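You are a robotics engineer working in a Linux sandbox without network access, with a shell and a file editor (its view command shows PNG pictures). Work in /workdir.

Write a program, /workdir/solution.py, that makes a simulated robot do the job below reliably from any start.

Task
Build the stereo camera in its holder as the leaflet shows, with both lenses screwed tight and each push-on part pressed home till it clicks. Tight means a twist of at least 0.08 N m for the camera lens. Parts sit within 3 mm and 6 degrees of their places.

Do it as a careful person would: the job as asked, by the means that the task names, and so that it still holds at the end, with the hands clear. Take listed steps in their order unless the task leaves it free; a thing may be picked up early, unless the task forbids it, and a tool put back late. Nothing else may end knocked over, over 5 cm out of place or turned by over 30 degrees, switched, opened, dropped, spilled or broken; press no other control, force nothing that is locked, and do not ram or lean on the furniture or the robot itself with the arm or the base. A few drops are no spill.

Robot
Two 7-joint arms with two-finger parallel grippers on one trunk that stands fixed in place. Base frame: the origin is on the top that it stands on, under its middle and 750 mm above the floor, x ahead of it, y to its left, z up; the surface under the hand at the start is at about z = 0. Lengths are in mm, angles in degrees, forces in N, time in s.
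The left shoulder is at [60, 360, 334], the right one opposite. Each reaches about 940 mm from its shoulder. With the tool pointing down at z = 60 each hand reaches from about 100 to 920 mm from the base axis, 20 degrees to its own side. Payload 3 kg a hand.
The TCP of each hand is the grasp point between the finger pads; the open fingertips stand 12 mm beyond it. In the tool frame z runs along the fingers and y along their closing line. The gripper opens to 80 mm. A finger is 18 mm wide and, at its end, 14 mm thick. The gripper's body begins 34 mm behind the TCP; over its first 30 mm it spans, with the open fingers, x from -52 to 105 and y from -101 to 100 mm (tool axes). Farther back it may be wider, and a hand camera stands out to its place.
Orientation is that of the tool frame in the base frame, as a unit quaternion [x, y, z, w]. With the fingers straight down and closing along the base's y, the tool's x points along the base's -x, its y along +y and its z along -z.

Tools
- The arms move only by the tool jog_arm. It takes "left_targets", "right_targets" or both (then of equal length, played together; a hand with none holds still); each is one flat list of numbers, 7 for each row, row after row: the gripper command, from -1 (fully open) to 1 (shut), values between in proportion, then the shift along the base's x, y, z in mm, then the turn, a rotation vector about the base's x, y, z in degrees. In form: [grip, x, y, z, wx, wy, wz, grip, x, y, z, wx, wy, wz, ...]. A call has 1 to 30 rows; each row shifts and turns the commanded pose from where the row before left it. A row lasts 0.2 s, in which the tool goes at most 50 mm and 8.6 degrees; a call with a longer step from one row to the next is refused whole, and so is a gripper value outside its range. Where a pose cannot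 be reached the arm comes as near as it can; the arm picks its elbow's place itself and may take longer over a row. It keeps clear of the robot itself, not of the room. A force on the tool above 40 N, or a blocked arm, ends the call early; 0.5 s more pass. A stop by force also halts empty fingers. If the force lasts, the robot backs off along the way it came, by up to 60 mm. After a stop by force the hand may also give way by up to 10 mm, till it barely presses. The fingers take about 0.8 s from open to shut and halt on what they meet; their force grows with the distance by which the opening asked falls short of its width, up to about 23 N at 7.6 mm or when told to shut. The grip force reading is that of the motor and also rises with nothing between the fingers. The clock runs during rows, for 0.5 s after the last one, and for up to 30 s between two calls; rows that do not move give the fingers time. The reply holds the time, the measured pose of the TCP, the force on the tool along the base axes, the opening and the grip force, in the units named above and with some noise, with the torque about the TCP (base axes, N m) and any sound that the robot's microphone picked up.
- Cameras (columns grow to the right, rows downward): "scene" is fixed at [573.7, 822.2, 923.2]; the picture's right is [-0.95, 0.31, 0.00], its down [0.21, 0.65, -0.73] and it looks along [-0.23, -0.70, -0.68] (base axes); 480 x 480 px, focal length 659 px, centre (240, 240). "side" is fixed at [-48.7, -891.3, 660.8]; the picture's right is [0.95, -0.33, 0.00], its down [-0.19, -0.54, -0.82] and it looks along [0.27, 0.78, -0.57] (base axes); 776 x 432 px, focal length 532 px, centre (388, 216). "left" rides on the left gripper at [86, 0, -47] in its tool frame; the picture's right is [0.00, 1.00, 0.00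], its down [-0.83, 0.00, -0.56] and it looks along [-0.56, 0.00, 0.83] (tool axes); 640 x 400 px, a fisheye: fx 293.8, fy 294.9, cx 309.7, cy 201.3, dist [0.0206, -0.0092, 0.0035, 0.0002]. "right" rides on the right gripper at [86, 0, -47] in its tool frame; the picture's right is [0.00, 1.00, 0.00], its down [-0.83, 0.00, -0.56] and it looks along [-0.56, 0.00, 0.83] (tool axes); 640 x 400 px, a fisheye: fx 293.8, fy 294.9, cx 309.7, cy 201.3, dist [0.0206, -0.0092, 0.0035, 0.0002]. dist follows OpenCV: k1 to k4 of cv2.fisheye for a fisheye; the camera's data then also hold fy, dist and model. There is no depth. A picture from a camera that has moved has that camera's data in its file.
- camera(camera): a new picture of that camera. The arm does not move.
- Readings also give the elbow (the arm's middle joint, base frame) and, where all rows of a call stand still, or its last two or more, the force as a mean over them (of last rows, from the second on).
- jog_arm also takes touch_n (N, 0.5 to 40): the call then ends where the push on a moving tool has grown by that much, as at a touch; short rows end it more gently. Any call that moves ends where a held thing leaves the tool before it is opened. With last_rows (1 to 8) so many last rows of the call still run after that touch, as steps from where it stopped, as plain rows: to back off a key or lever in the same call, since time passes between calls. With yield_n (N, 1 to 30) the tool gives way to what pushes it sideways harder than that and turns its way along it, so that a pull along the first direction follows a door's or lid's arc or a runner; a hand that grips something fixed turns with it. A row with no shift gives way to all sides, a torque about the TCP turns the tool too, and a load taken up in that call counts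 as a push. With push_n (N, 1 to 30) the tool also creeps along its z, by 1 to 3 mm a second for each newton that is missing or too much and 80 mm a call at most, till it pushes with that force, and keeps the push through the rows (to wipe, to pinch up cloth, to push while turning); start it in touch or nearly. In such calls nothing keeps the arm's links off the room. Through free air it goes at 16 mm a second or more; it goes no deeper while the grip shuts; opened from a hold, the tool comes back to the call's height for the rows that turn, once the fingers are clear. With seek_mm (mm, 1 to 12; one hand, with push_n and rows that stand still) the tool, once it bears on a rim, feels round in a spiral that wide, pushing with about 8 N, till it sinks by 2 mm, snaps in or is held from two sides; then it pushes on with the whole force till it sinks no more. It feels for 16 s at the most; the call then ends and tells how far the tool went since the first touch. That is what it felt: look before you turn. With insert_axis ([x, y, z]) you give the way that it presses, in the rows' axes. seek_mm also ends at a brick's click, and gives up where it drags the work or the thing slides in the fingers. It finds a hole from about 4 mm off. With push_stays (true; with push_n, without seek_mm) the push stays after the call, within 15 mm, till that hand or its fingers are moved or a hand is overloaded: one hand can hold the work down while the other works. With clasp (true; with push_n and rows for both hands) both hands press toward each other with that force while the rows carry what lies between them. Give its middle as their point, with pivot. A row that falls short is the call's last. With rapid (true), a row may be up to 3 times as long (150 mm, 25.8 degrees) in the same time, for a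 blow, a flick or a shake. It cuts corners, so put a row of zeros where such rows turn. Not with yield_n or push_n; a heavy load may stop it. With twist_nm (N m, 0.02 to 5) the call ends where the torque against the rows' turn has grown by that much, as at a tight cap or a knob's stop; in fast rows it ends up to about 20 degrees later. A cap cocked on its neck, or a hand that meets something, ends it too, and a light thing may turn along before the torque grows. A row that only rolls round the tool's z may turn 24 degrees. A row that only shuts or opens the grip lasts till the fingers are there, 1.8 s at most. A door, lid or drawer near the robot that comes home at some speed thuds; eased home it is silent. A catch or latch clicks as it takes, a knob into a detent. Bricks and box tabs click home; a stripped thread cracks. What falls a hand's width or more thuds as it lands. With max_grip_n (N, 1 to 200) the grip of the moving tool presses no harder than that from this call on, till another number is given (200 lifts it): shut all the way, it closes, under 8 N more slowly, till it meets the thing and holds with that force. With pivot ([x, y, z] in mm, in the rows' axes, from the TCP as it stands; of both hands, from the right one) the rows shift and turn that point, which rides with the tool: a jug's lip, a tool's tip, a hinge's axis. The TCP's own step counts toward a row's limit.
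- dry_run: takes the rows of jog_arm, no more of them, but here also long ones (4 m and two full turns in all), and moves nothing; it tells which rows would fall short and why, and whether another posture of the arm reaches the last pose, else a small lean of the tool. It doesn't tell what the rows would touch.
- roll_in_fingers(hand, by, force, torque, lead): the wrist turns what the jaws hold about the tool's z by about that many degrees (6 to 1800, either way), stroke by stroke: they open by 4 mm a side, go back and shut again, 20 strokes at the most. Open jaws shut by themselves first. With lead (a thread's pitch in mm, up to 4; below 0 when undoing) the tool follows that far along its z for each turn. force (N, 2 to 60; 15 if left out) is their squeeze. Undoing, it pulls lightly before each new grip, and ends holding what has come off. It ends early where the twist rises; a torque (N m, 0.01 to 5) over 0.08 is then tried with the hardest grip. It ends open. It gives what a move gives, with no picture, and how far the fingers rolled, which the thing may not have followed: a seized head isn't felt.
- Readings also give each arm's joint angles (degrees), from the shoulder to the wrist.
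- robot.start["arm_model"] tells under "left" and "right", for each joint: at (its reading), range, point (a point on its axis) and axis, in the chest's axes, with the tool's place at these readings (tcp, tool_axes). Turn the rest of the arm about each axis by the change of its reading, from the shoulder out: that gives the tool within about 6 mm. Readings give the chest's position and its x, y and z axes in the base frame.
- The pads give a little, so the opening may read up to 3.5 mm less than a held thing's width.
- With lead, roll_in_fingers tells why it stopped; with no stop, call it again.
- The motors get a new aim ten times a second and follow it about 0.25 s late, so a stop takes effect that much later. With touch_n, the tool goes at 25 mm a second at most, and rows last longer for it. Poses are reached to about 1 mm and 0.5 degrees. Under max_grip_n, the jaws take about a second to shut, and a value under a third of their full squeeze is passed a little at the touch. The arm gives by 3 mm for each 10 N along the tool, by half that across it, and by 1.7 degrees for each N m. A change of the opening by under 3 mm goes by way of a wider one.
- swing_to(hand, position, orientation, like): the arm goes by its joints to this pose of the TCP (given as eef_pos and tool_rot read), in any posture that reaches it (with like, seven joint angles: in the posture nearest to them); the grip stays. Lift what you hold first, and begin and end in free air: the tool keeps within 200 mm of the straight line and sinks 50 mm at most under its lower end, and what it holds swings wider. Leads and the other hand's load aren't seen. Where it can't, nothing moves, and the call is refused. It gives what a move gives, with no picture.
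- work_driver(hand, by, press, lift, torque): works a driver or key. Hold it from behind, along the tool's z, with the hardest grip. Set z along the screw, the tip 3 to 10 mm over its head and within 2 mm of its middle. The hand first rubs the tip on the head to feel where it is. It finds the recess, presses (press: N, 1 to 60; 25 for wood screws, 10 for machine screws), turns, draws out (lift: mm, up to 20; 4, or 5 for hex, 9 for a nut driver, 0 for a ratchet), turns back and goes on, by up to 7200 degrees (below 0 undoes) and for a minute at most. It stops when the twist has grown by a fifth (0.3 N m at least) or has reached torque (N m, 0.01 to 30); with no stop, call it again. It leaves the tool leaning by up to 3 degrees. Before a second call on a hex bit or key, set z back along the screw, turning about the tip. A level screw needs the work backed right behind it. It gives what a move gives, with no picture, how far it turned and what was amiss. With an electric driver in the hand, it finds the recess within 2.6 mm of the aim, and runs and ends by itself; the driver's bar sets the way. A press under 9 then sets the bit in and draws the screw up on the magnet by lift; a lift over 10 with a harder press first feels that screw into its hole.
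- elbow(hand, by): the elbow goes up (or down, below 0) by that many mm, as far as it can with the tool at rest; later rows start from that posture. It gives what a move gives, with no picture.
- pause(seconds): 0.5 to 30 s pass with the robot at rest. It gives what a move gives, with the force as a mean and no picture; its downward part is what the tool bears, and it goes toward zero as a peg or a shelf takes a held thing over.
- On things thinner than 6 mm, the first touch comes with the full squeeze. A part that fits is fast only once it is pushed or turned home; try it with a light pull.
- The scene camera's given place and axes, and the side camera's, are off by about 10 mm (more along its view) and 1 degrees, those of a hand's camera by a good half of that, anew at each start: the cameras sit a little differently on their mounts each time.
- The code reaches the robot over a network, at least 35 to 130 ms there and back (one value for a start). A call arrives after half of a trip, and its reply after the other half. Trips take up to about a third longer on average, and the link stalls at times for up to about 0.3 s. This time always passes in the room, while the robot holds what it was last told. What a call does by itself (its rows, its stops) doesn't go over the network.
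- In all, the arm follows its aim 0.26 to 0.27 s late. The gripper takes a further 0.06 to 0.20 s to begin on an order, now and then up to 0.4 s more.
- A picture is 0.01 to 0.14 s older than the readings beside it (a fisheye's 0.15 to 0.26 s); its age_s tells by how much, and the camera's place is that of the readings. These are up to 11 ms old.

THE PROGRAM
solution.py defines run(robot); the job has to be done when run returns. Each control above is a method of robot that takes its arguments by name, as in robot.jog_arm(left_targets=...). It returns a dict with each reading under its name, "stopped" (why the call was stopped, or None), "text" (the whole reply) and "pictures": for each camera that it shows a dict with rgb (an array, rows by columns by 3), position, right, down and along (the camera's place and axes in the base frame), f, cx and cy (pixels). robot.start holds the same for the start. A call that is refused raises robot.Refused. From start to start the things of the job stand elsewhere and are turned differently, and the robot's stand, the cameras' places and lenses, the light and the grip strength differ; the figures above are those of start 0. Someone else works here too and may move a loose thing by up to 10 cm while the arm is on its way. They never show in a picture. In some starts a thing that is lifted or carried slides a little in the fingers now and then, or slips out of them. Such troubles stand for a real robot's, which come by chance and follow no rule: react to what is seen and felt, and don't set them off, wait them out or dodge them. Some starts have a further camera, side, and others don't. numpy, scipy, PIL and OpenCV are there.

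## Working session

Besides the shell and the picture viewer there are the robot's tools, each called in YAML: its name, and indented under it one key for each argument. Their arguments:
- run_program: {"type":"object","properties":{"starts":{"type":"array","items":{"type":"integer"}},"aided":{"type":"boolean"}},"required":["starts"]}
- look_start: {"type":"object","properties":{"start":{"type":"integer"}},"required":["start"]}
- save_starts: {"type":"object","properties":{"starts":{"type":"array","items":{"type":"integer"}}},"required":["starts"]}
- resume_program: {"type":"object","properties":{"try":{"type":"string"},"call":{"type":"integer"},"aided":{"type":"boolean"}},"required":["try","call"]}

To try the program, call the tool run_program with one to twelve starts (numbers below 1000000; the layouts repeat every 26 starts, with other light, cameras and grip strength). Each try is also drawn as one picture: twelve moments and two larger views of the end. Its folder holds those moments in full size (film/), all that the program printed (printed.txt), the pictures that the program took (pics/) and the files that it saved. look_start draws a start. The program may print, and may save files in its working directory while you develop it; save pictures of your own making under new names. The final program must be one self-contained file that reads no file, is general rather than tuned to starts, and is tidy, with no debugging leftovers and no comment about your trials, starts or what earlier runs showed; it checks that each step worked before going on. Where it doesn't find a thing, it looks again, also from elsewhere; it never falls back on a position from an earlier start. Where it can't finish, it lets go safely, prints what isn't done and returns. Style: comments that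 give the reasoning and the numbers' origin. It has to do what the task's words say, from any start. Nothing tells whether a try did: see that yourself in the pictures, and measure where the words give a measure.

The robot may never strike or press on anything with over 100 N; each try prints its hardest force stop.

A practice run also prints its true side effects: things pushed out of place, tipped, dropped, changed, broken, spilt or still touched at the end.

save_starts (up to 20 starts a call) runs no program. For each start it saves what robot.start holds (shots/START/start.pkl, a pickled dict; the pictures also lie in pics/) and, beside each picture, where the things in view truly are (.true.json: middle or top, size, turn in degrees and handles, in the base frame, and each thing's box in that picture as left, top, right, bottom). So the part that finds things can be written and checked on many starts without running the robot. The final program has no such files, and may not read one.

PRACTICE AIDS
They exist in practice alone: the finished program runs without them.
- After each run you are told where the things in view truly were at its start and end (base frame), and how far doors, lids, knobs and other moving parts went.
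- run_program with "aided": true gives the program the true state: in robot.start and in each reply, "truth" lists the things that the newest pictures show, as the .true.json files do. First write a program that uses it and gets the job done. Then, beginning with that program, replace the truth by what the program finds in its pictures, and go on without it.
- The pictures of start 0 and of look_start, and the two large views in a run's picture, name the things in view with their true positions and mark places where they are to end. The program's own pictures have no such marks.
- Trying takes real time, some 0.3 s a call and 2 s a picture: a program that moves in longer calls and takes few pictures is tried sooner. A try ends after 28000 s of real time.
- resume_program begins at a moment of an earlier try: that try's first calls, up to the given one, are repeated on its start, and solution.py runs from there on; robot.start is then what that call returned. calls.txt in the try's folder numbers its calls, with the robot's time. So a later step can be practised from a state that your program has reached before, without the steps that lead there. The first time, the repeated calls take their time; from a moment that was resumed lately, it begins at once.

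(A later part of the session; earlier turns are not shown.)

```bash
cd /workdir && ls runs | tail -30; ls -la runs/036*; grep -h 'PX\|PROBE\|TROUBLE\|refit\|bias\|PLAN' runs/036_start*/spy.txt | cut -c1-220 | head -90
```

```text
032_start185
032_start187
032_start188
032_start189
032_start190
033_start208
033_start209
033_start210
033_start211
034_start212
034_start213
034_start214
034_start215
034_start216
034_start217
035_start234
035_start235
035_start236
035_start237
035_start238
035_start239
035_start240
035_start241
035_start242
035_start243
035_start244
035_start245
036_start238
036_start244
037_start237
runs/036_start238:
total 11036
drwxr-xr-x   4 agent agent    4096 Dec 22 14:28 .
drwxr-xr-x 132 agent agent    4096 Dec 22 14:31 ..
-rw-r--r--   1 agent agent   10508 Jan  1  1970 calls.txt
drwxr-xr-x   2 agent agent    4096 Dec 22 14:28 film
-rw-r--r--   1 agent agent 1313129 Jan  1  1970 film.png
drwxr-xr-x   2 agent agent   12288 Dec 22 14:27 pics
-rw-r--r--   1 agent agent      78 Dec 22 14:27 printed.txt
-rw-r--r--   1 agent agent 9738002 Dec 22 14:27 scene.pkl
-rw-r--r--   1 agent agent  130903 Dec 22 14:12 solution.py
-rw-r--r--   1 agent agent   70706 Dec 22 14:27 spy.txt

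runs/036_start244:
total 8508
drwxr-xr-x   4 agent agent    4096 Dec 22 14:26 .
drwxr-xr-x 132 agent agent    4096 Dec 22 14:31 ..
-rw-r--r--   1 agent agent    8193 Jan  1  1970 calls.txt
drwxr-xr-x   2 agent agent    4096 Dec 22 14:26 film
-rw-r--r--   1 agent agent 1220982 Jan  1  1970 film.png
drwxr-xr-x   2 agent agent    4096 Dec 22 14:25 pics
-rw-r--r--   1 agent agent      78 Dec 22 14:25 printed.txt
-rw-r--r--   1 agent agent 7268564 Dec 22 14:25 scene.pkl
-rw-r--r--   1 agent agent  130903 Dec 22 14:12 solution.py
-rw-r--r--   1 agent agent   53174 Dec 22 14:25 spy.txt
   # PLAN camera cover [ 340.36 -128.74] l y-14 t-15 s0 h36 o16 c0.3 > l y-15 t-15 s0 h36 o10 c0.6 [ 200.21 -159.88]
   # bias [-0.19  0.02  0.28] [ 0.   -0.18  0.  ] share 0.79
   # refit holder [0. 0. 0. 0.] share 0.00
   # PLAN tracking marker [ 324.   -463.95] l y-2 t-30 s0 h29 o16 c4.3 > l y-40 t-30 s0 h29 o10 c1.4 [ 183.24 -280.88]
   # bias [ 1.35  0.11 -0.6 ] [-0.   -1.84 -0.  ] share 0.69
   # refit camera cover [ 0.96 -0.39 -0.04  0.02] share 0.88
   # PX at 3.6 0.0 inhand [ 0.81  0.06 -0.81] tilt 0 tool-goal [ 3.54 -0.1  13.2 ] fit [ 0.03  0.03 -0.06] [0.   0.03 0.  ] 0.93 w 14.5
   # PX down [ 3.64 -1.2  10.  ] [ 0.6 -0.1  1. ]
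   # PX at 1.1 3.4 inhand [ 1.37 -0.   -0.89] tilt 0 tool-goal [ 1.24  3.4  13.4 ] fit [ 0.1   0.03 -0.11] [0.   0.03 0.  ] 0.91 w 14.5
   # PX down [ 1.04  3.5  10.1 ] [1.2 0.2 0.5]
   # PX at -2.9 2.1 inhand [ 1.22 -0.   -1.15] tilt 0 tool-goal [-2.76  2.4  12.1 ] fit [ 0.12  0.04 -0.13] [-0.    0.14 -0.  ] 0.93 w 14.5
   # PX down [-2.56  2.4  10.3 ] [0.  0.  0.8]
   # PX at -2.9 -2.1 inhand [ 0.71  0.17 -0.63] tilt 0 tool-goal [-2.56 -1.9  13.3 ] fit [ 0.08  0.03 -0.1 ] [-0.    0.09  0.  ] 0.91 w 14.5
   # PX down [-2.06 -2.3   9.2 ] [-0.3 -0.7  0.3]
   # PX at 1.1 -3.4 inhand [ 1.11 -0.12 -0.97] tilt 3 tool-goal [ 1.44 -3.5  13.2 ] fit [ 0.13  0.02 -0.17] [-0.    0.96  0.  ] 0.91 w 14.5
   # PX down [ 1.04 -3.5  10.1 ] [ 0.5 -0.1  0.9]
   # PX at 0.0 0.0 inhand [ 2.06  0.   -1.08] tilt 2 tool-goal [-0.06 -0.1  12.6 ] fit [ 0.06 -0.   -0.13] [0.   0.78 0.  ] 0.89 w 14.5
   # PX down [ 0.24 -0.2  10.1 ] [-0.4  0.6  0.3]
   # PX at 1.2 0.0 inhand [ 0.83 -0.51 -1.16] tilt 3 tool-goal [ 0.94  0.4  12.9 ] fit [ 0.18  0.01 -0.22] [ 0.    0.92 -0.  ] 0.91 w 14.5
   # PX down [ 0.84  0.4  10.1 ] [-0.2  0.2  0.8]
   # PX at 0.6 1.0 inhand [ 1.23 -0.18 -1.39] tilt 3 tool-goal [ 0.34  1.2  12.9 ] fit [ 0.17  0.02 -0.2 ] [0.   0.99 0.  ] 0.91 w 14.5
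   # PX down [ 1.04  1.6  10.1 ] [0.5 0.8 0.6]
   # PX at -0.6 1.0 inhand [ 1.42 -0.01 -1.26] tilt 3 tool-goal [-0.86  1.2  13.1 ] fit [ 0.2   0.02 -0.23] [ 0.    1.04 -0.  ] 0.91 w 14.5
   # PX down [-0.46  0.4  10.  ] [-0.2  0.4  0.5]
   # PX at -1.2 0.0 inhand [ 1.52  0.23 -0.42] tilt 2 tool-goal [-0.86 -0.3  12.9 ] fit [ 0.09 -0.   -0.17] [0.   0.76 0.  ] 0.89 w 14.5
   # PX down [-0.86 -0.6   4.6 ] [-1.1 -2.2  0.7]
   # PROBE in at -1.2 1.4695761589768238e-16
   # PLAN tracking marker [ 314.51 -571.29] r y-50 t40 s0 h29 o16 c2.1 > r y3 t40 s0 h29 o10 c2.9 [ 217.24 -280.87]
   # bias [ 0.2  -0.03 -0.4 ] [ 0.    0.12 -0.  ] share 0.89
   # refit camera cover [-0.4   0.33  0.19 -0.07] share 0.93
   # PX at 3.6 0.0 inhand [ 0.47 -0.01 -0.39] tilt 0 tool-goal [ 3.71  0.54 12.9 ] fit [ 0.18  0.03 -0.15] [ 0.   -0.29  0.  ] 0.97 w 14.1
   # PX down [ 3.51  0.34 10.1 ] [1.2 0.2 0.4]
   # PX at 1.1 3.4 inhand [0.43 0.22 0.49] tilt 0 tool-goal [ 1.21  3.64 13.6 ] fit [ 0.12 -0.   -0.13] [ 0.   -0.35 -0.  ] 0.91 w 14.1
   # PX down [ 1.61  3.64 10.1 ] [0.1 0.6 0.7]
   # PX at -2.9 2.1 inhand [ 0.73 -0.43 -0.04] tilt 0 tool-goal [-3.19  2.14 13.  ] fit [ 0.22  0.02 -0.19] [-0.   -0.39 -0.  ] 0.94 w 14.1
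   # PX down [-2.89  2.34  9.9 ] [ 0.5 -1.   0.5]
   # PX at -2.9 -2.1 inhand [0.17 0.42 0.66] tilt 0 tool-goal [-2.79 -2.56 13.9 ] fit [ 0.18  0.02 -0.15] [ 0.   -0.38 -0.  ] 0.88 w 14.1
   # PX down [-3.39 -1.96 10.  ] [0.  1.2 0.6]
   # PX at 1.1 -3.4 inhand [ 0.44 -0.15  0.62] tilt 0 tool-goal [ 1.11 -3.06 12.7 ] fit [ 0.23  0.04 -0.17] [-0.   -0.27  0.  ] 0.94 w 14.1
   # PX down [ 1.51 -3.36  9.9 ] [0.5 0.6 0.6]
   # PX at 0.0 0.0 inhand [ 0.65 -0.12  0.81] tilt 1 tool-goal [ 0.41  0.14 13.7 ] fit [ 0.41  0.05 -0.1 ] [-0.    0.55 -0.  ] 0.94 w 14.1
   # PX down [0.21 0.14 5.  ] [-0.3 -0.3  0.9]
   # PROBE in at 0.0 0.0
   # PLAN tracking marker [ 320.73 -499.84] r y-46 t15 s0 h29 o16 c0.6 > r y-3 t15 s0 h29 o10 c0.3 [217.19 -38.87]
   # bias [ 0.59 -0.02 -0.27] [-0.    0.42  0.  ] share 0.96
   # refit camera cover [-0.23  0.3   0.4  -0.01] share 0.99
   # PX at 3.6 0.0 inhand [ 1.47 -0.06 -0.02] tilt 0 tool-goal [ 3.14 -0.09 13.1 ] fit [ 0.04  0.04 -0.23] [ 0.   -1.21  0.  ] 0.96 w 14.4
   # PX down [ 3.84  0.71 10.  ] [0.  0.  1.1]
   # PX at 1.1 3.4 inhand [ 0.38  0.18 -0.01] tilt 1 tool-goal [ 0.84  2.81 13.4 ] fit [ 0.13  0.06 -0.27] [ 0.   -1.14 -0.  ] 1.00 w 14.4
   # PX down [ 0.44  3.21 10.1 ] [-0.6  0.2 -0.7]
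   # PX at -2.9 2.1 inhand [-0.08 -0.16  0.39] tilt 0 tool-goal [-2.66  1.81 12.9 ] fit [ 0.19  0.08 -0.35] [ 0.   -1.28 -0.  ] 0.98 w 14.4
   # PX down [-2.26  1.91 10.2 ] [ 0.4 -0.9  1.2]
   # PX at -2.9 -2.1 inhand [ 1.26 -0.18 -0.09] tilt 2 tool-goal [-3.06 -2.29 13.1 ] fit [ 0.58  0.05 -0.34] [0.   0.44 0.  ] 0.91 w 14.4
   # PX down [-4.26 -2.69  9.9 ] [-1.  -0.3  1.4]
   # PX at 1.1 -3.4 inhand [ 1.45 -0.21  0.79] tilt 2 tool-goal [ 1.04 -3.89 12.9 ] fit [ 0.55  0.02 -0.3 ] [ 0.    0.57 -0.  ] 0.89 w 14.4
   # PX down [ 0.34 -2.99  9.9 ] [0.2 0.  2.6]
   # PX at 0.0 0.0 inhand [1.37 0.31 0.66] tilt 4 tool-goal [-0.56 -0.29 12.8 ] fit [ 0.97  0.05 -0.34] [-0.    2.31 -0.  ] 0.89 w 14.4
   # PX down [ 0.64 -1.09  9.9 ] [ 0.5 -0.6  0.5]
   # PX at 1.2 0.0 inhand [ 1.18 -0.14  0.01] tilt 5 tool-goal [ 0.94 -0.29 13.2 ] fit [ 0.99  0.04 -0.33] [0.   2.51 0.  ] 0.96 w 14.4
   # PX down [ 1.24 -0.19  9.8 ] [ 0.6 -0.7  2.2]
   # PX at 0.6 1.0 inhand [1.79 0.1  0.89] tilt 5 tool-goal [ 0.54  1.31 12.9 ] fit [ 1.16  0.05 -0.36] [ 0.    3.02 -0.  ] 0.93 w 14.4
   # PX down [-0.26  1.41  9.6 ] [0.1 0.2 0.8]
   # PX at -0.6 1.0 inhand [ 1.56 -0.46  0.4 ] tilt 6 tool-goal [-0.16  1.21 13.5 ] fit [ 1.35  0.03 -0.35] [0.   4.07 0.  ] 0.96 w 14.4
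   # PX down [0.04 0.91 9.7 ] [-0.1 -0.9  0.1]
   # PX at -1.2 0.0 inhand [ 2.28 -0.28 -0.01] tilt 7 tool-goal [-0.66 -0.29 12.9 ] fit [ 1.35  0.03 -0.3 ] [ 0.    4.41 -0.  ] 0.91 w 14.4
   # PX down [-1.66  0.41 10.  ] [ 0.4 -0.3  0.9]
   # PX at -0.6 -1.0 inhand [ 1.73 -0.25 -0.06] tilt 7 tool-goal [-0.96 -0.79 13.  ] fit [ 1.46 -0.01 -0.36] [ 0.    4.53 -0.  ] 0.89 w 14.4
   # PX down [-0.96 -0.59  9.9 ] [0.9 0.7 0.7]
   # PX at 0.6 -1.0 inhand [ 2.31 -0.1  -0.11] tilt 8 tool-goal [ 0.44 -1.39 12.8 ] fit [ 1.7  -0.02 -0.44] [0.   5.07 0.  ] 0.91 w 14.4
   # PX down [ 0.24 -1.19 10.1 ] [ 0.   0.  -0.3]
   # PX at 2.4 0.0 inhand [ 1.98 -0.26 -0.1 ] tilt 8 tool-goal [ 2.14  0.41 12.9 ] fit [ 1.9  -0.01 -0.58] [ 0.    5.06 -0.  ] 0.91 w 14.4
   # PX down [2.04 0.71 9.6 ] [-0.6  0.2  2.5]
   # PX at 1.9 1.4 inhand [ 2.95 -0.17 -0.26] tilt 11 tool-goal [ 1.74  1.11 12.5 ] fit [ 2.55  0.03 -0.7 ] [ 0.    7.45 -0.  ] 0.98 w 14.3
   # PX down [2.54 0.91 9.4 ] [-0.4 -0.3  2.2]
   # PX at 0.7 2.3 inhand [2.79 0.16 0.02] tilt 13 tool-goal [ 0.94  1.91 12.8 ] fit [ 2.53  0.01 -0.75] [ 0.    6.95 -0.  ] 0.78 w 14.3
   # PX down [0.24 2.41 9.2 ] [1.2 1.3 1.8]
   # PX at -0.7 2.3 inhand [3.57 0.19 0.43] tilt 14 tool-goal [-0.56  2.61 13.  ] fit [ 2.2   0.02 -0.75] [0.   5.84 0.  ] 0.62 w 14.3
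   # PX down [-1.06  2.41  9.2 ] [ 0.1 -0.4  0.4]
   # PX at -1.9 1.4 inhand [ 3.98 -0.24  0.02] tilt 16 tool-goal [-1.86  1.11 12.5 ] fit [ 0.73  0.06 -0.69] [0.   1.12 0.  ] 0.63 w 14.3
   # PX down [-1.56  1.21  8.9 ] [0.1 0.  0. ]
   # PX at -2.4 0.0 inhand [ 4.17 -0.02  0.38] tilt 18 tool-goal [-2.46  0.21 12.8 ] fit [ 0.64  0.05 -0.77] [-0.    0.79 -0.  ] 0.59 w 14.3
   # PX down [-2.76  0.31  8.5 ] [ 0.1 -0.3 -0.7]
   # PX at -1.9 -1.4 inhand [ 4.8  -0.24  0.24] tilt 20 tool-goal [-2.36 -1.19 12.5 ] fit [ 0.74  0.04 -0.93] [ 0.    0.52 -0.  ] 0.56 w 14.3
   # PX down [-2.36 -1.39  7.8 ] [ 0.3 -0.6  1.1]
   # PX at -0.7 -2.3 inhand [ 5.24  0.09 -0.27] tilt 23 tool-goal [-0.96 -2.09 13.9 ] fit [ 0.52  0.08 -0.88] [ 0.    0.63 -0.  ] 0.60 w 14.3
   # PX down [-1.06 -2.89  7.4 ] [ 0.2 -0.5  0.4]
   # PX at 0.7 -2.3 inhand [ 5.67 -0.51 -0.66] tilt 25 tool-goal [ 0.64 -2.49 12.4 ] fit [ 0.24  0.07 -0.86] [ 0.    0.48 -0.  ] 0.60 w 14.3
   # PX down [ 0.24 -2.29  7.1 ] [ 0.5 -1.8  0.6]
   # PX at 1.9 -1.4 inhand [ 5.64  0.07 -0.58] tilt 27 tool-goal [ 2.14 -1.79 13.5 ] fit [ 0.35  0.07 -0.99] [ 0.    0.43 -0.  ] 0.52 w 14.3
   # PX down [ 1.84 -1.59  6.7 ] [-0.4 -0.8  0.8]
```

```bash
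cd /workdir && cat dev/scene.py dev/lib.py | head -80; cat src/20_shapes.py
```

```text
exec(open('/workdir/dev/data.py').read())
class FakeRobot:
    start=pickle.load(open('/workdir/shots/0/start.pkl','rb'))
def scene(d,fresh=False):
    D=pickle.load(open(d+'/scene.pkl','rb')); b=Bench(FakeRobot); shots=[]
    for h,m in zip(b.hands,D['mounts']):
        if not fresh: h.mount[:]=m
    for n,p,tool,w,tab,*more in D['shots']:
        if p['rgb'].ndim<3: p['rgb']=cv2.imdecode(p['rgb'],1)
        sh=Shot(p,tool,b.hands[n=='right'].mount,w); sh.table=tab; sh.rgb=p['rgb']; sh.name=n; sh.more=more; shots.append(sh)
    return D,b,shots
def recal(b,shots,verbose=True):
    far=[s for s in shots if s.tool[2,3]>250]
    H=finds(far[:6],HOLDER,(PLAN_X>100)&(PLAN_X<520),2)[0][1]; out=[]
    for h in b.hands:
        mine=[min([s for s in far[:6] if s.name==h.name],key=lambda s:apart(s.camera,H))]+[s for s in shots if s.name==h.name and s.tool[2,3]<250]
        P=calibrate_on_holder(mine,H); d=inverse(CAMERA_IN_TOOL)@h.mount; out.append(P)
        if verbose: print('CAL',h.name,len(mine),P[:3,3],'%.2f'%yaw_of(P),d[:3,3],turn_between(np.eye(4),d))
    return out
BYNAME={k.name:k for k in KINDS}
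def bench_of(d):
    D=pickle.load(open(d+'/scene.pkl','rb')); b=Bench(FakeRobot)
    b.holder=Thing(HOLDER,D['holder']); b.things=[Thing(BYNAME[n],p) for n,p in D['things']]; b.walls=D['walls']; b.rack=rack_under(b.things)
    return b
def fmt(s): return '%s y%d t%d s%d h%d o%d c%.1f'%(s.hand.name[0],s.hand.polar(s.tool)[3],*s.grasp.hold[:3],s.opening-s.grasp.width,s.cost)
import glob, pickle, json, sys, os
for _f in sorted(glob.glob('/workdir/src/[0-8]*.py')):
    exec(compile(open(_f).read(), _f, 'exec'))
say=lambda *a: None
np.set_printoptions(suppress=True, precision=2, linewidth=200)
def grid(ims,cols,f):
    ims=list(ims)
    while len(ims)%cols: ims.append(np.zeros_like(ims[0]))
    cv2.imwrite(f,np.vstack([np.hstack(ims[i:i+cols]) for i in range(0,len(ims),cols)])[:,:,::-1])
def overlay(s,seen,n=380,label='',pad=12,gamma=.75):
    pts,found,nor,w=s.match(seen,1.5); px=s.shot.pixels(carry(seen,pts))
    if len(px)==0: return np.zeros((n,n,3),np.uint8)
    c=(px.min(0)+px.max(0))/2; size=(px.max(0)-px.min(0)).max()+2*pad; k=n/size
    A=np.array([[-k,0,n/2+k*c[0]],[0,-k,n/2+k*c[1]]])
    im=cv2.warpAffine(s.shot.rgb,A,(n,n),flags=cv2.INTER_CUBIC); im=(255*(im/255.)**gamma).astype(np.uint8)
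    for p,f,ww in zip(px,found,w):
        q=A@[*p,1]; ok=ww>0 and np.linalg.norm(p-f)<1
        cv2.circle(im,(int(q[0]*16),int(q[1]*16)),20,(0,255,0) if ok else (255,0,255),-1,cv2.LINE_AA,4)
    cv2.putText(im,label,(3,n-6),0,.45,(255,255,255),1)
    return im
# ---------------------------------------------------------------------------------------------
# Shapes: a few solids and the edges that a picture shows of them
# ---------------------------------------------------------------------------------------------

class Shape:
    """Built up by chained calls. The origin is the middle of the underside, z is up."""

    def __init__(self, spacing=2.0):
        self.spacing = spacing          # between two sample points on an edge
        self.boxes, self.drums, self.balls, self.outlined_drums = [], [], [], []
        self.points, self.tangents = np.zeros((0, 3)), np.zeros((0, 3))

    def _add(self, points, tangents):
        self.points = np.vstack([self.points, points])
        self.tangents = np.vstack([self.tangents, tangents])
        return self

    def line(self, a, b):
        a, b = np.array(a, float), np.array(b, float)
        length = np.linalg.norm(b - a)
        count = max(1, int(length / self.spacing - 0.37))
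        along = (np.arange(count) + 1.0) / (count + 1.0)
        return self._add(a + along[:, None] * (b - a), np.tile((b - a) / length, (count, 1)))

    def frame(self, length, width, z, x=0.0, y=0.0):
        corners = [(x + i * length / 2, y + j * width / 2, z) for i, j in ((1, 1), (-1, 1), (-1, -1), (1, -1))]
        for k in range(4):
            self.line(corners[k - 1], corners[k])
        return self

    def ring(self, diameter, z, x=0.0, y=0.0):
        count = max(8, 4 * int(diameter * math.pi / self.spacing / 4 + 0.5))
        angle = (np.arange(count) + 0.5) * 2 * math.pi / count
        c, s, zero = np.cos(angle), np.sin(angle), np.zeros(count)
        return self._add(np.c_[x + c * diameter / 2, y + s * diameter / 2, zero + z], np.c_[-s, c, zero])

    def box(self, length, width, low, high, x=0.0, y=0.0, edges="top sides foot"):
        self.boxes.append([(x - length / 2, y - width / 2, low), (x + length / 2, y + width / 2, high)])
        if "top" in edges:
            self.frame(length, width, high, x, y)
        if "foot" in edges:
            self.frame(length, width, low, x, y)
        if "sides" in edges:
            for cx in (x - length / 2, x + length / 2):
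                for cy in (y - width / 2, y + width / 2):
                    self.line((cx, cy, low), (cx, cy, high))
        return self

    def drum(self, diameter, low, high, x=0.0, y=0.0, edges="top sides foot"):
        self.drums.append((x, y, diameter / 2, low, high))
        if "top" in edges:
            self.ring(diameter, high, x, y)
        if "foot" in edges:
            self.ring(diameter, low, x, y)
        if "sides" in edges:
            self.outlined_drums.append(self.drums[-1])
        return self

    def ball(self, diameter, z):
        self.balls.append((z, diameter / 2))
        return self

    def crosswise(self):
        """The same solids, without the edges that run along x."""
        shape, across = copy.copy(self), abs(self.tangents[:, 0]) < 0.9
        shape.points, shape.tangents = self.points[across], self.tangents[across]
        return shape

    def hulls(self):
        """For each solid, points that span it."""
        angles = np.linspace(0, 2 * math.pi, 16, endpoint=False)
        for low, high in self.boxes:
            yield np.array(list(itertools.product(*zip(low, high))), float)
        for x, y, r, low, high in self.drums + [(0, 0, r, z - r, z + r) for z, r in self.balls]:
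            yield np.array([(x + r * math.cos(a), y + r * math.sin(a), z) for a in angles for z in (low, high)])

    def lowest(self, place):
        """The height of its lowest point at that pose."""
        corners = list(self.hulls())[:len(self.boxes) + len(self.drums)]
        balls = [carry(place, (0, 0, z))[2] - radius for z, radius in self.balls]
        return min([carry(place, c)[:, 2].min() for c in corners] + balls)

    def span(self):
        """Points that span all solids."""
        return np.vstack(list(self.hulls()))

    def edges(self, eye):
        """Sample points and their tangents, with the outlines that round solids have from the eye."""
        points, tangents = [self.points], [self.tangents]
        for x, y, radius, low, high in self.outlined_drums:
            distance = math.hypot(eye[0] - x, eye[1] - y)
            if distance > 1.5 * radius:
                count = max(1, int((high - low) / self.spacing - 0.37))
                z = low + (high - low) * (np.arange(count) + 1.0) / (count + 1.0)
                for side in (1, -1):
                    angle = math.atan2(eye[1] - y, eye[0] - x) + side * math.acos(radius / distance)
                    points.append(np.c_[0 * z + x + radius * math.cos(angle), 0 * z + y + radius * math.sin(angle), z])
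                    tangents.append(np.tile([0.0, 0.0, 1.0], (count, 1)))
        for z, radius in self.balls:
            sight = eye - (0.0, 0.0, z)
            distance = np.linalg.norm(sight)
            u, v = np.linalg.svd(sight[None])[2][1:]
            angle = np.linspace(0, 2 * math.pi, 32, endpoint=False)[:, None]
            sine = radius / distance
            points.append((0.0, 0.0, z) + sight * sine ** 2
                          + radius * math.sqrt(1 - sine ** 2) * (u * np.cos(angle) + v * np.sin(angle)))
            tangents.append(v * np.cos(angle) - u * np.sin(angle))
        return np.vstack(points), np.vstack(tangents)

    def hides(self, points, eye, grow=-0.25):
        """Which points have a solid between them and the eye. Solids are shrunk a little by default,
        so that none hides its own edges."""
        way = eye - points
        way[np.abs(way) < 1e-9] = 1e-9
        hidden = np.zeros(len(points), bool)
        for low, high in self.boxes:
            a, b = (np.subtract(low, grow) - points) / way, (np.add(high, grow) - points) / way
            hidden |= np.maximum(np.minimum(a, b).max(1), 0) < np.minimum(np.maximum(a, b).min(1), 1)
        flat = (way[:, :2] ** 2).sum(1)
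        for x, y, radius, low, high in self.drums:
            a, b = (low - grow - points[:, 2]) / way[:, 2], (high + grow - points[:, 2]) / way[:, 2]
            first, last = np.maximum(np.minimum(a, b), 0), np.minimum(np.maximum(a, b), 1)
            off = points[:, :2] - (x, y)
            nearest = np.clip(-(off * way[:, :2]).sum(1) / flat, first, last)
            hidden |= (first < last) & (np.linalg.norm(off + nearest[:, None] * way[:, :2], axis=1) < radius + grow)
        for z, radius in self.balls:
            off = points - (0.0, 0.0, z)
            nearest = np.clip(-(off * way).sum(1) / (way ** 2).sum(1), 0, 1)
            hidden |= np.linalg.norm(off + nearest[:, None] * way, axis=1) < radius + grow
        return hidden
```

```bash
cd /workdir && grep -h 'PROBE in' runs/03[0-4]_*/spy.txt | awk '{printf "%.1f %.1f\n",$5,$6}' | sort | uniq -c | sort -rn | head; grep -n -B12 -A3 'PX at 0.0 0.0' runs/036_start238/spy.txt | head -40 | cut -c1-250; cat dev/data.py | head -20; sed -n 1,75p src/75_plan.py
```

```text
     27 0.0 0.0
      4 1.2 0.0
      2 0.6 1.0
      2 -0.6 -1.0
      1 1.9 1.4
      1 0.7 2.3
      1 -1.2 0.0
      1 -0.6 1.0
150-125 jog l 1 g1.00  t198 [ 184.2 -285.4   88.9] yaw-120 tip-30 F [0.9 0.3 0.3] w 14.5 q [ 45  40  34 117  12   8 -64] 
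151-126 jog l 1 g1.00  t199 [ 183.  -285.7   89.1] yaw-120 tip-30 F [-0.3  0.4 -0.1] w 14.5 q [ 45  41  34 117  13   8 -64] 
152-127 jog l 1 g1.00  t200 [ 184.  -285.9   89.2] yaw-120 tip-30 F [-0.2 -0.1 -0.3] w 14.5 q [ 45  40  34 117  12   8 -64] 
153-128 camera left
154-   # PX at 1.1 -3.4 inhand [ 1.11 -0.12 -0.97] tilt 3 tool-goal [ 1.44 -3.5  13.2 ] fit [ 0.13  0.02 -0.17] [-0.    0.96  0.  ] 0.91 w 14.5
155-129 jog l 4 g1.00 {'touch_n': 5} t202 [ 183.6 -285.9   86.1] yaw-120 tip-30 F [ 0.5 -0.1  0.9] w 14.5 q [ 45  41  34 117  12   8 -64] stopped in row 4 (left hand): the force on the tool changed by as much as w
156-   # PX down [ 1.04 -3.5  10.1 ] [ 0.5 -0.1  0.9]
157-130 jog l 2 g1.00  t202 [ 183.8 -286.    88.8] yaw-120 tip-30 F [-0.1  1.5 -0.5] w 14.5 q [ 45  40  34 117  12   8 -64] 
158-131 jog l 1 g1.00  t203 [ 183.4 -283.4   90.2] yaw-120 tip-30 F [-0.4  1.1  0. ] w 14.5 q [ 44  40  34 117  12   9 -64] 
159-132 jog l 1 g1.00  t204 [ 181.8 -282.5   88.6] yaw-120 tip-30 F [ 0.5 -0.3 -0.5] w 14.5 q [ 45  40  34 118  12   8 -63] 
160-133 jog l 1 g1.00  t205 [ 182.5 -282.5   88.6] yaw-120 tip-30 F [ 0.3  0.2 -1.7] w 14.5 q [ 44  41  35 118  12   8 -64] 
161-134 camera left
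162:   # PX at 0.0 0.0 inhand [ 2.06  0.   -1.08] tilt 2 tool-goal [-0.06 -0.1  12.6 ] fit [ 0.06 -0.   -0.13] [0.   0.78 0.  ] 0.89 w 14.5
163-135 jog l 4 g1.00 {'touch_n': 5} t206 [ 182.8 -282.6   86.1] yaw-120 tip-30 F [-0.4  0.6  0.3] w 14.5 q [ 44  41  35 118  12   7 -64] stopped in row 3 (left hand): the force on the tool changed by as much as w
164-   # PX down [ 0.24 -0.2  10.1 ] [-0.4  0.6  0.3]
165-136 jog l 2 g1.00  t207 [ 182.8 -282.5   88.7] yaw-120 tip-30 F [-0.1  0.   0.3] w 14.5 q [ 44  40  35 118  12   8 -64] 
--
273-218 jog r 1 g1.00  t286 [ 218.8 -283.4   88.1] yaw30 tip40 F [ 0.   0.  -0.3] w 14.1 q [-29  -6  58 169   5  55  -6] 
274-219 camera right
275-   # PX at 1.1 -3.4 inhand [ 0.44 -0.15  0.62] tilt 0 tool-goal [ 1.11 -3.06 12.7 ] fit [ 0.23  0.04 -0.17] [-0.   -0.27  0.  ] 0.94 w 14.1
276-220 jog r 4 g1.00 {'touch_n': 5} t287 [ 219.2 -283.7   85.3] yaw30 tip40 F [0.5 0.6 0.6] w 14.1 q [-29  -5  58 168   3  54  -5] stopped in row 4 (right hand): the force on the tool changed by as much as 
277-   # PX down [ 1.51 -3.36  9.9 ] [0.5 0.6 0.6]
278-221 jog r 2 g1.00  t288 [ 219.1 -283.5   88.7] yaw30 tip40 F [ 0.7 -0.1  0. ] w 14.1 q [-28  -6  58 169   5  55  -7] 
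279-222 jog r 1 g1.00  t289 [ 218.3 -280.8   88.8] yaw30 tip40 F [-0.6  0.2  0.2] w 14.1 q [-28  -6  59 168   5  55  -6] 
280-223 jog r 1 g1.00  t290 [ 218.4 -280.6   88.7] yaw30 tip40 F [-0.7  1.1 -0.1] w 14.1 q [-28  -6  59 168   4  55  -5] 
281-224 jog r 1 g1.00  t290 [ 217.  -280.2   88. ] yaw30 tip40 F [-0.5  1.   1.1] w 14.1 q [-28  -6  59 169   6  54  -6] 
282-225 jog r 1 g1.00  t291 [ 217.1 -280.3   87.9] yaw30 tip40 F [0.3 0.1 0.6] w 14.1 q [-28  -6  58 169   6  55  -6] 
283-226 jog r 1 g1.00  t292 [ 218.1 -280.2   89.1] yaw30 tip40 F [-0.1  0.3  0. ] w 14.1 q [-28  -6  59 168   5  55  -6] 
284-227 camera right
285:   # PX at 0.0 0.0 inhand [ 0.65 -0.12  0.81] tilt 1 tool-goal [ 0.41  0.14 13.7 ] fit [ 0.41  0.05 -0.1 ] [-0.    0.55 -0.  ] 0.94 w 14.1
286-228 jog r 4 g1.00 {'touch_n': 5} t293 [ 217.9 -280.2   80.4] yaw30 tip40 F [-0.3 -0.3  0.9] w 14.1 q [-30  -2  59 168   0  53  -2] 
287-   # PX down [0.21 0.14 5.  ] [-0.3 -0.3  0.9]
288-   # PROBE in at 0.0 0.0
--
358-281 camera right
359-   # PX at 1.1 -3.4 inhand [ 1.45 -0.21  0.79] tilt 2 tool-goal [ 1.04 -3.89 12.9 ] fit [ 0.55  0.02 -0.3 ] [ 0.    0.57 -0.  ] 0.89 w 14.4
360-282 jog r 4 g1.00 {'touch_n': 5} t349 [218.1 -41.2  84.5] yaw60 tip15 F [0.2 0.  2.6] w 14.4 q [ -3  14  62 153 -21  37  19] stopped in row 4 (right hand): the force on the tool changed by as much as 
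361-   # PX down [ 0.34 -2.99  9.9 ] [0.2 0.  2.6]
362-283 jog r 2 g1.00  t350 [218.3 -41.2  87.5] yaw60 tip15 F [ 1.  -0.7 -0.8] w 14.4 q [ -4  13  63 154 -20  37  18] 
363-284 jog r 1 g1.00  t351 [218.2 -38.8  87.7] yaw60 tip15 F [ 0.4  0.4 -0.4] w 14.4 q [ -4  14  63 153 -20  37  18] 
exec(open('/workdir/dev/lib.py').read())
def stated_tool(p):
    u,_,vt=np.linalg.svd(np.array([p["right"],p["down"],p["along"]]).T); m=np.eye(4); m[:3,:3],m[:3,3]=u@vt,p["position"]; return m@inverse(CAMERA_IN_TOOL)
def mkshot(p,w,mount=CAMERA_IN_TOOL):
    sh=Shot(p,stated_tool(p),mount,w); sh.rgb=p['rgb']; sh.table=table_tint(sh); return sh
def load(d):
    log,tr=pickle.load(open(d+'/log.pkl','rb'))
    return [mkshot(l[2],l[3]) for l in log if l[0]=='s'],tr
KINDS=[HOLDER,COVER,PROCESSOR,SENSOR,PROJECTOR,HOOD,SINK,MOUNT,LAMP,LENS,MARKER]
COUNT=dict(zip(KINDS,[1,1,1,2,1,2,1,2,2,2,4]))
def tpose(t):
    return pose(t['centre'][0],t['centre'][1],t['centre'][2]-t['size'][2]/2,rz=t['yaw'])
DIRS=sorted(glob.glob('/workdir/runs/022_*'))+sorted(glob.glob('/workdir/runs/021_*'))
# ---------------------------------------------------------------------------------------------
# Choosing a hand and a grasp for each part
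# ---------------------------------------------------------------------------------------------

TIPS = (0, 15, -15, 30, -30, 40, 48, 55)    # a tipped hand reaches in near a column; any more and it meets the table
HOVER = 45.0                # a part is looked at from this far above its grasp
PICK_GAPS, RELEASE_GAPS = (16, 8), (10, 6)  # the opening less the part's width; the wider one if there is room
ROOM_COST = dict(zip(MARGINS, (5.0, 2.0, 0.8, 0.3, 0.0)))
EASY, AWKWARD = 3.0, 7.0    # costs of a leg: below the first nothing better is sought, above the second a detour is
DETOUR = 5.0                # the cost of putting a part down on its way


@dataclass(frozen=True, eq=False)
class Grasp:
    cost: float
    tool: np.ndarray        # the tool's pose in the part's frame
    width: float            # of the part, between the fingers
    hold: tuple             # grasps with the same hold differ only by a turn of a round part
    askew: bool             # not square to the part's sides: good enough only to take it out of a corner


def finger_corner(tip):
    """How far a finger's lowest corner, which is 12 beyond the TCP and 9 to its side, lies under the TCP."""
    return 12 * math.cos(math.radians(tip)) + 9 * math.sin(math.radians(abs(tip)))


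def fouls(kind, tool):
    """Whether the hand's body would be inside the part, with the tool at that pose in the part's frame."""
    half = np.divide(kind.size, 2)
    return (abs(carry(shifted(tool, z=-half[2]), HAND_SKIN)) < half + 2).all(1).any()


@functools.cache
def grasps(kind):
    found = []
    shifts = (0, 20, -20, 40, -40) if kind is COVER else (0, 4, -4) if kind is MARKER else (0, 8, -8)
    for tip, shift, yaw in itertools.product(TIPS, shifts, range(-180, 180, 90 if kind is COVER else 15)):
        skew = 0 if kind.round else abs(wrap(yaw, 90))
        width = kind.size[abs(wrap(yaw, 180)) < 45] / math.cos(math.radians(skew)) + 18 * math.tan(math.radians(skew))
        usual = max(kind.grip, 2.5 + finger_corner(tip))        # the fingers stay 2.5 above the part's underside
        for height in (usual, kind.shallow + finger_corner(tip)) if width < 64 and skew < 40 else ():
            tool = pose(rz=0 if kind.round else yaw) @ tool_down(shift, 0, height, 0, tip)
            if not fouls(kind, tool):
                cost = (tip / 30) ** 2 + 1.5 * abs(shift) / shifts[1] + 1.2 * (height > usual) + skew / 5
                found.append(Grasp(cost, pose(rz=yaw if kind.round else 0) @ tool, width,
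                                   (tip, shift, height, kind.round or yaw), skew > 0))
    return found


@dataclass(eq=False)
class Stance:
    """A way for one hand to stand around a part that rests at `place`."""
    cost: float
    hand: Hand
    place: np.ndarray
    grasp: Grasp
    opening: float
    reachable: bool = None

    @property
    def tool(self):
        return self.place @ self.grasp.tool

    @property
    def leeway(self):
        """Down to the stance, 3 mm round it and up again: what the arm must be able to do there."""
        return [shifted(self.tool, *shift) for shift in ((3, 0, 0), (0, 3, 0), (-3, 0, 0), (0, -3, 0), (0, 0, HOVER))]


def stances(hands, relief, choice, place, gaps, hover=HOVER):
    """Those grasps that have room and are within reach, both at the part and `hover` above it; cheapest first."""
    found = []
    for grasp in choice:
        tool = place @ grasp.tool
        strains = {hand: max(strain(hand, tool), strain(hand, shifted(tool, z=hover))) for hand in hands}
```

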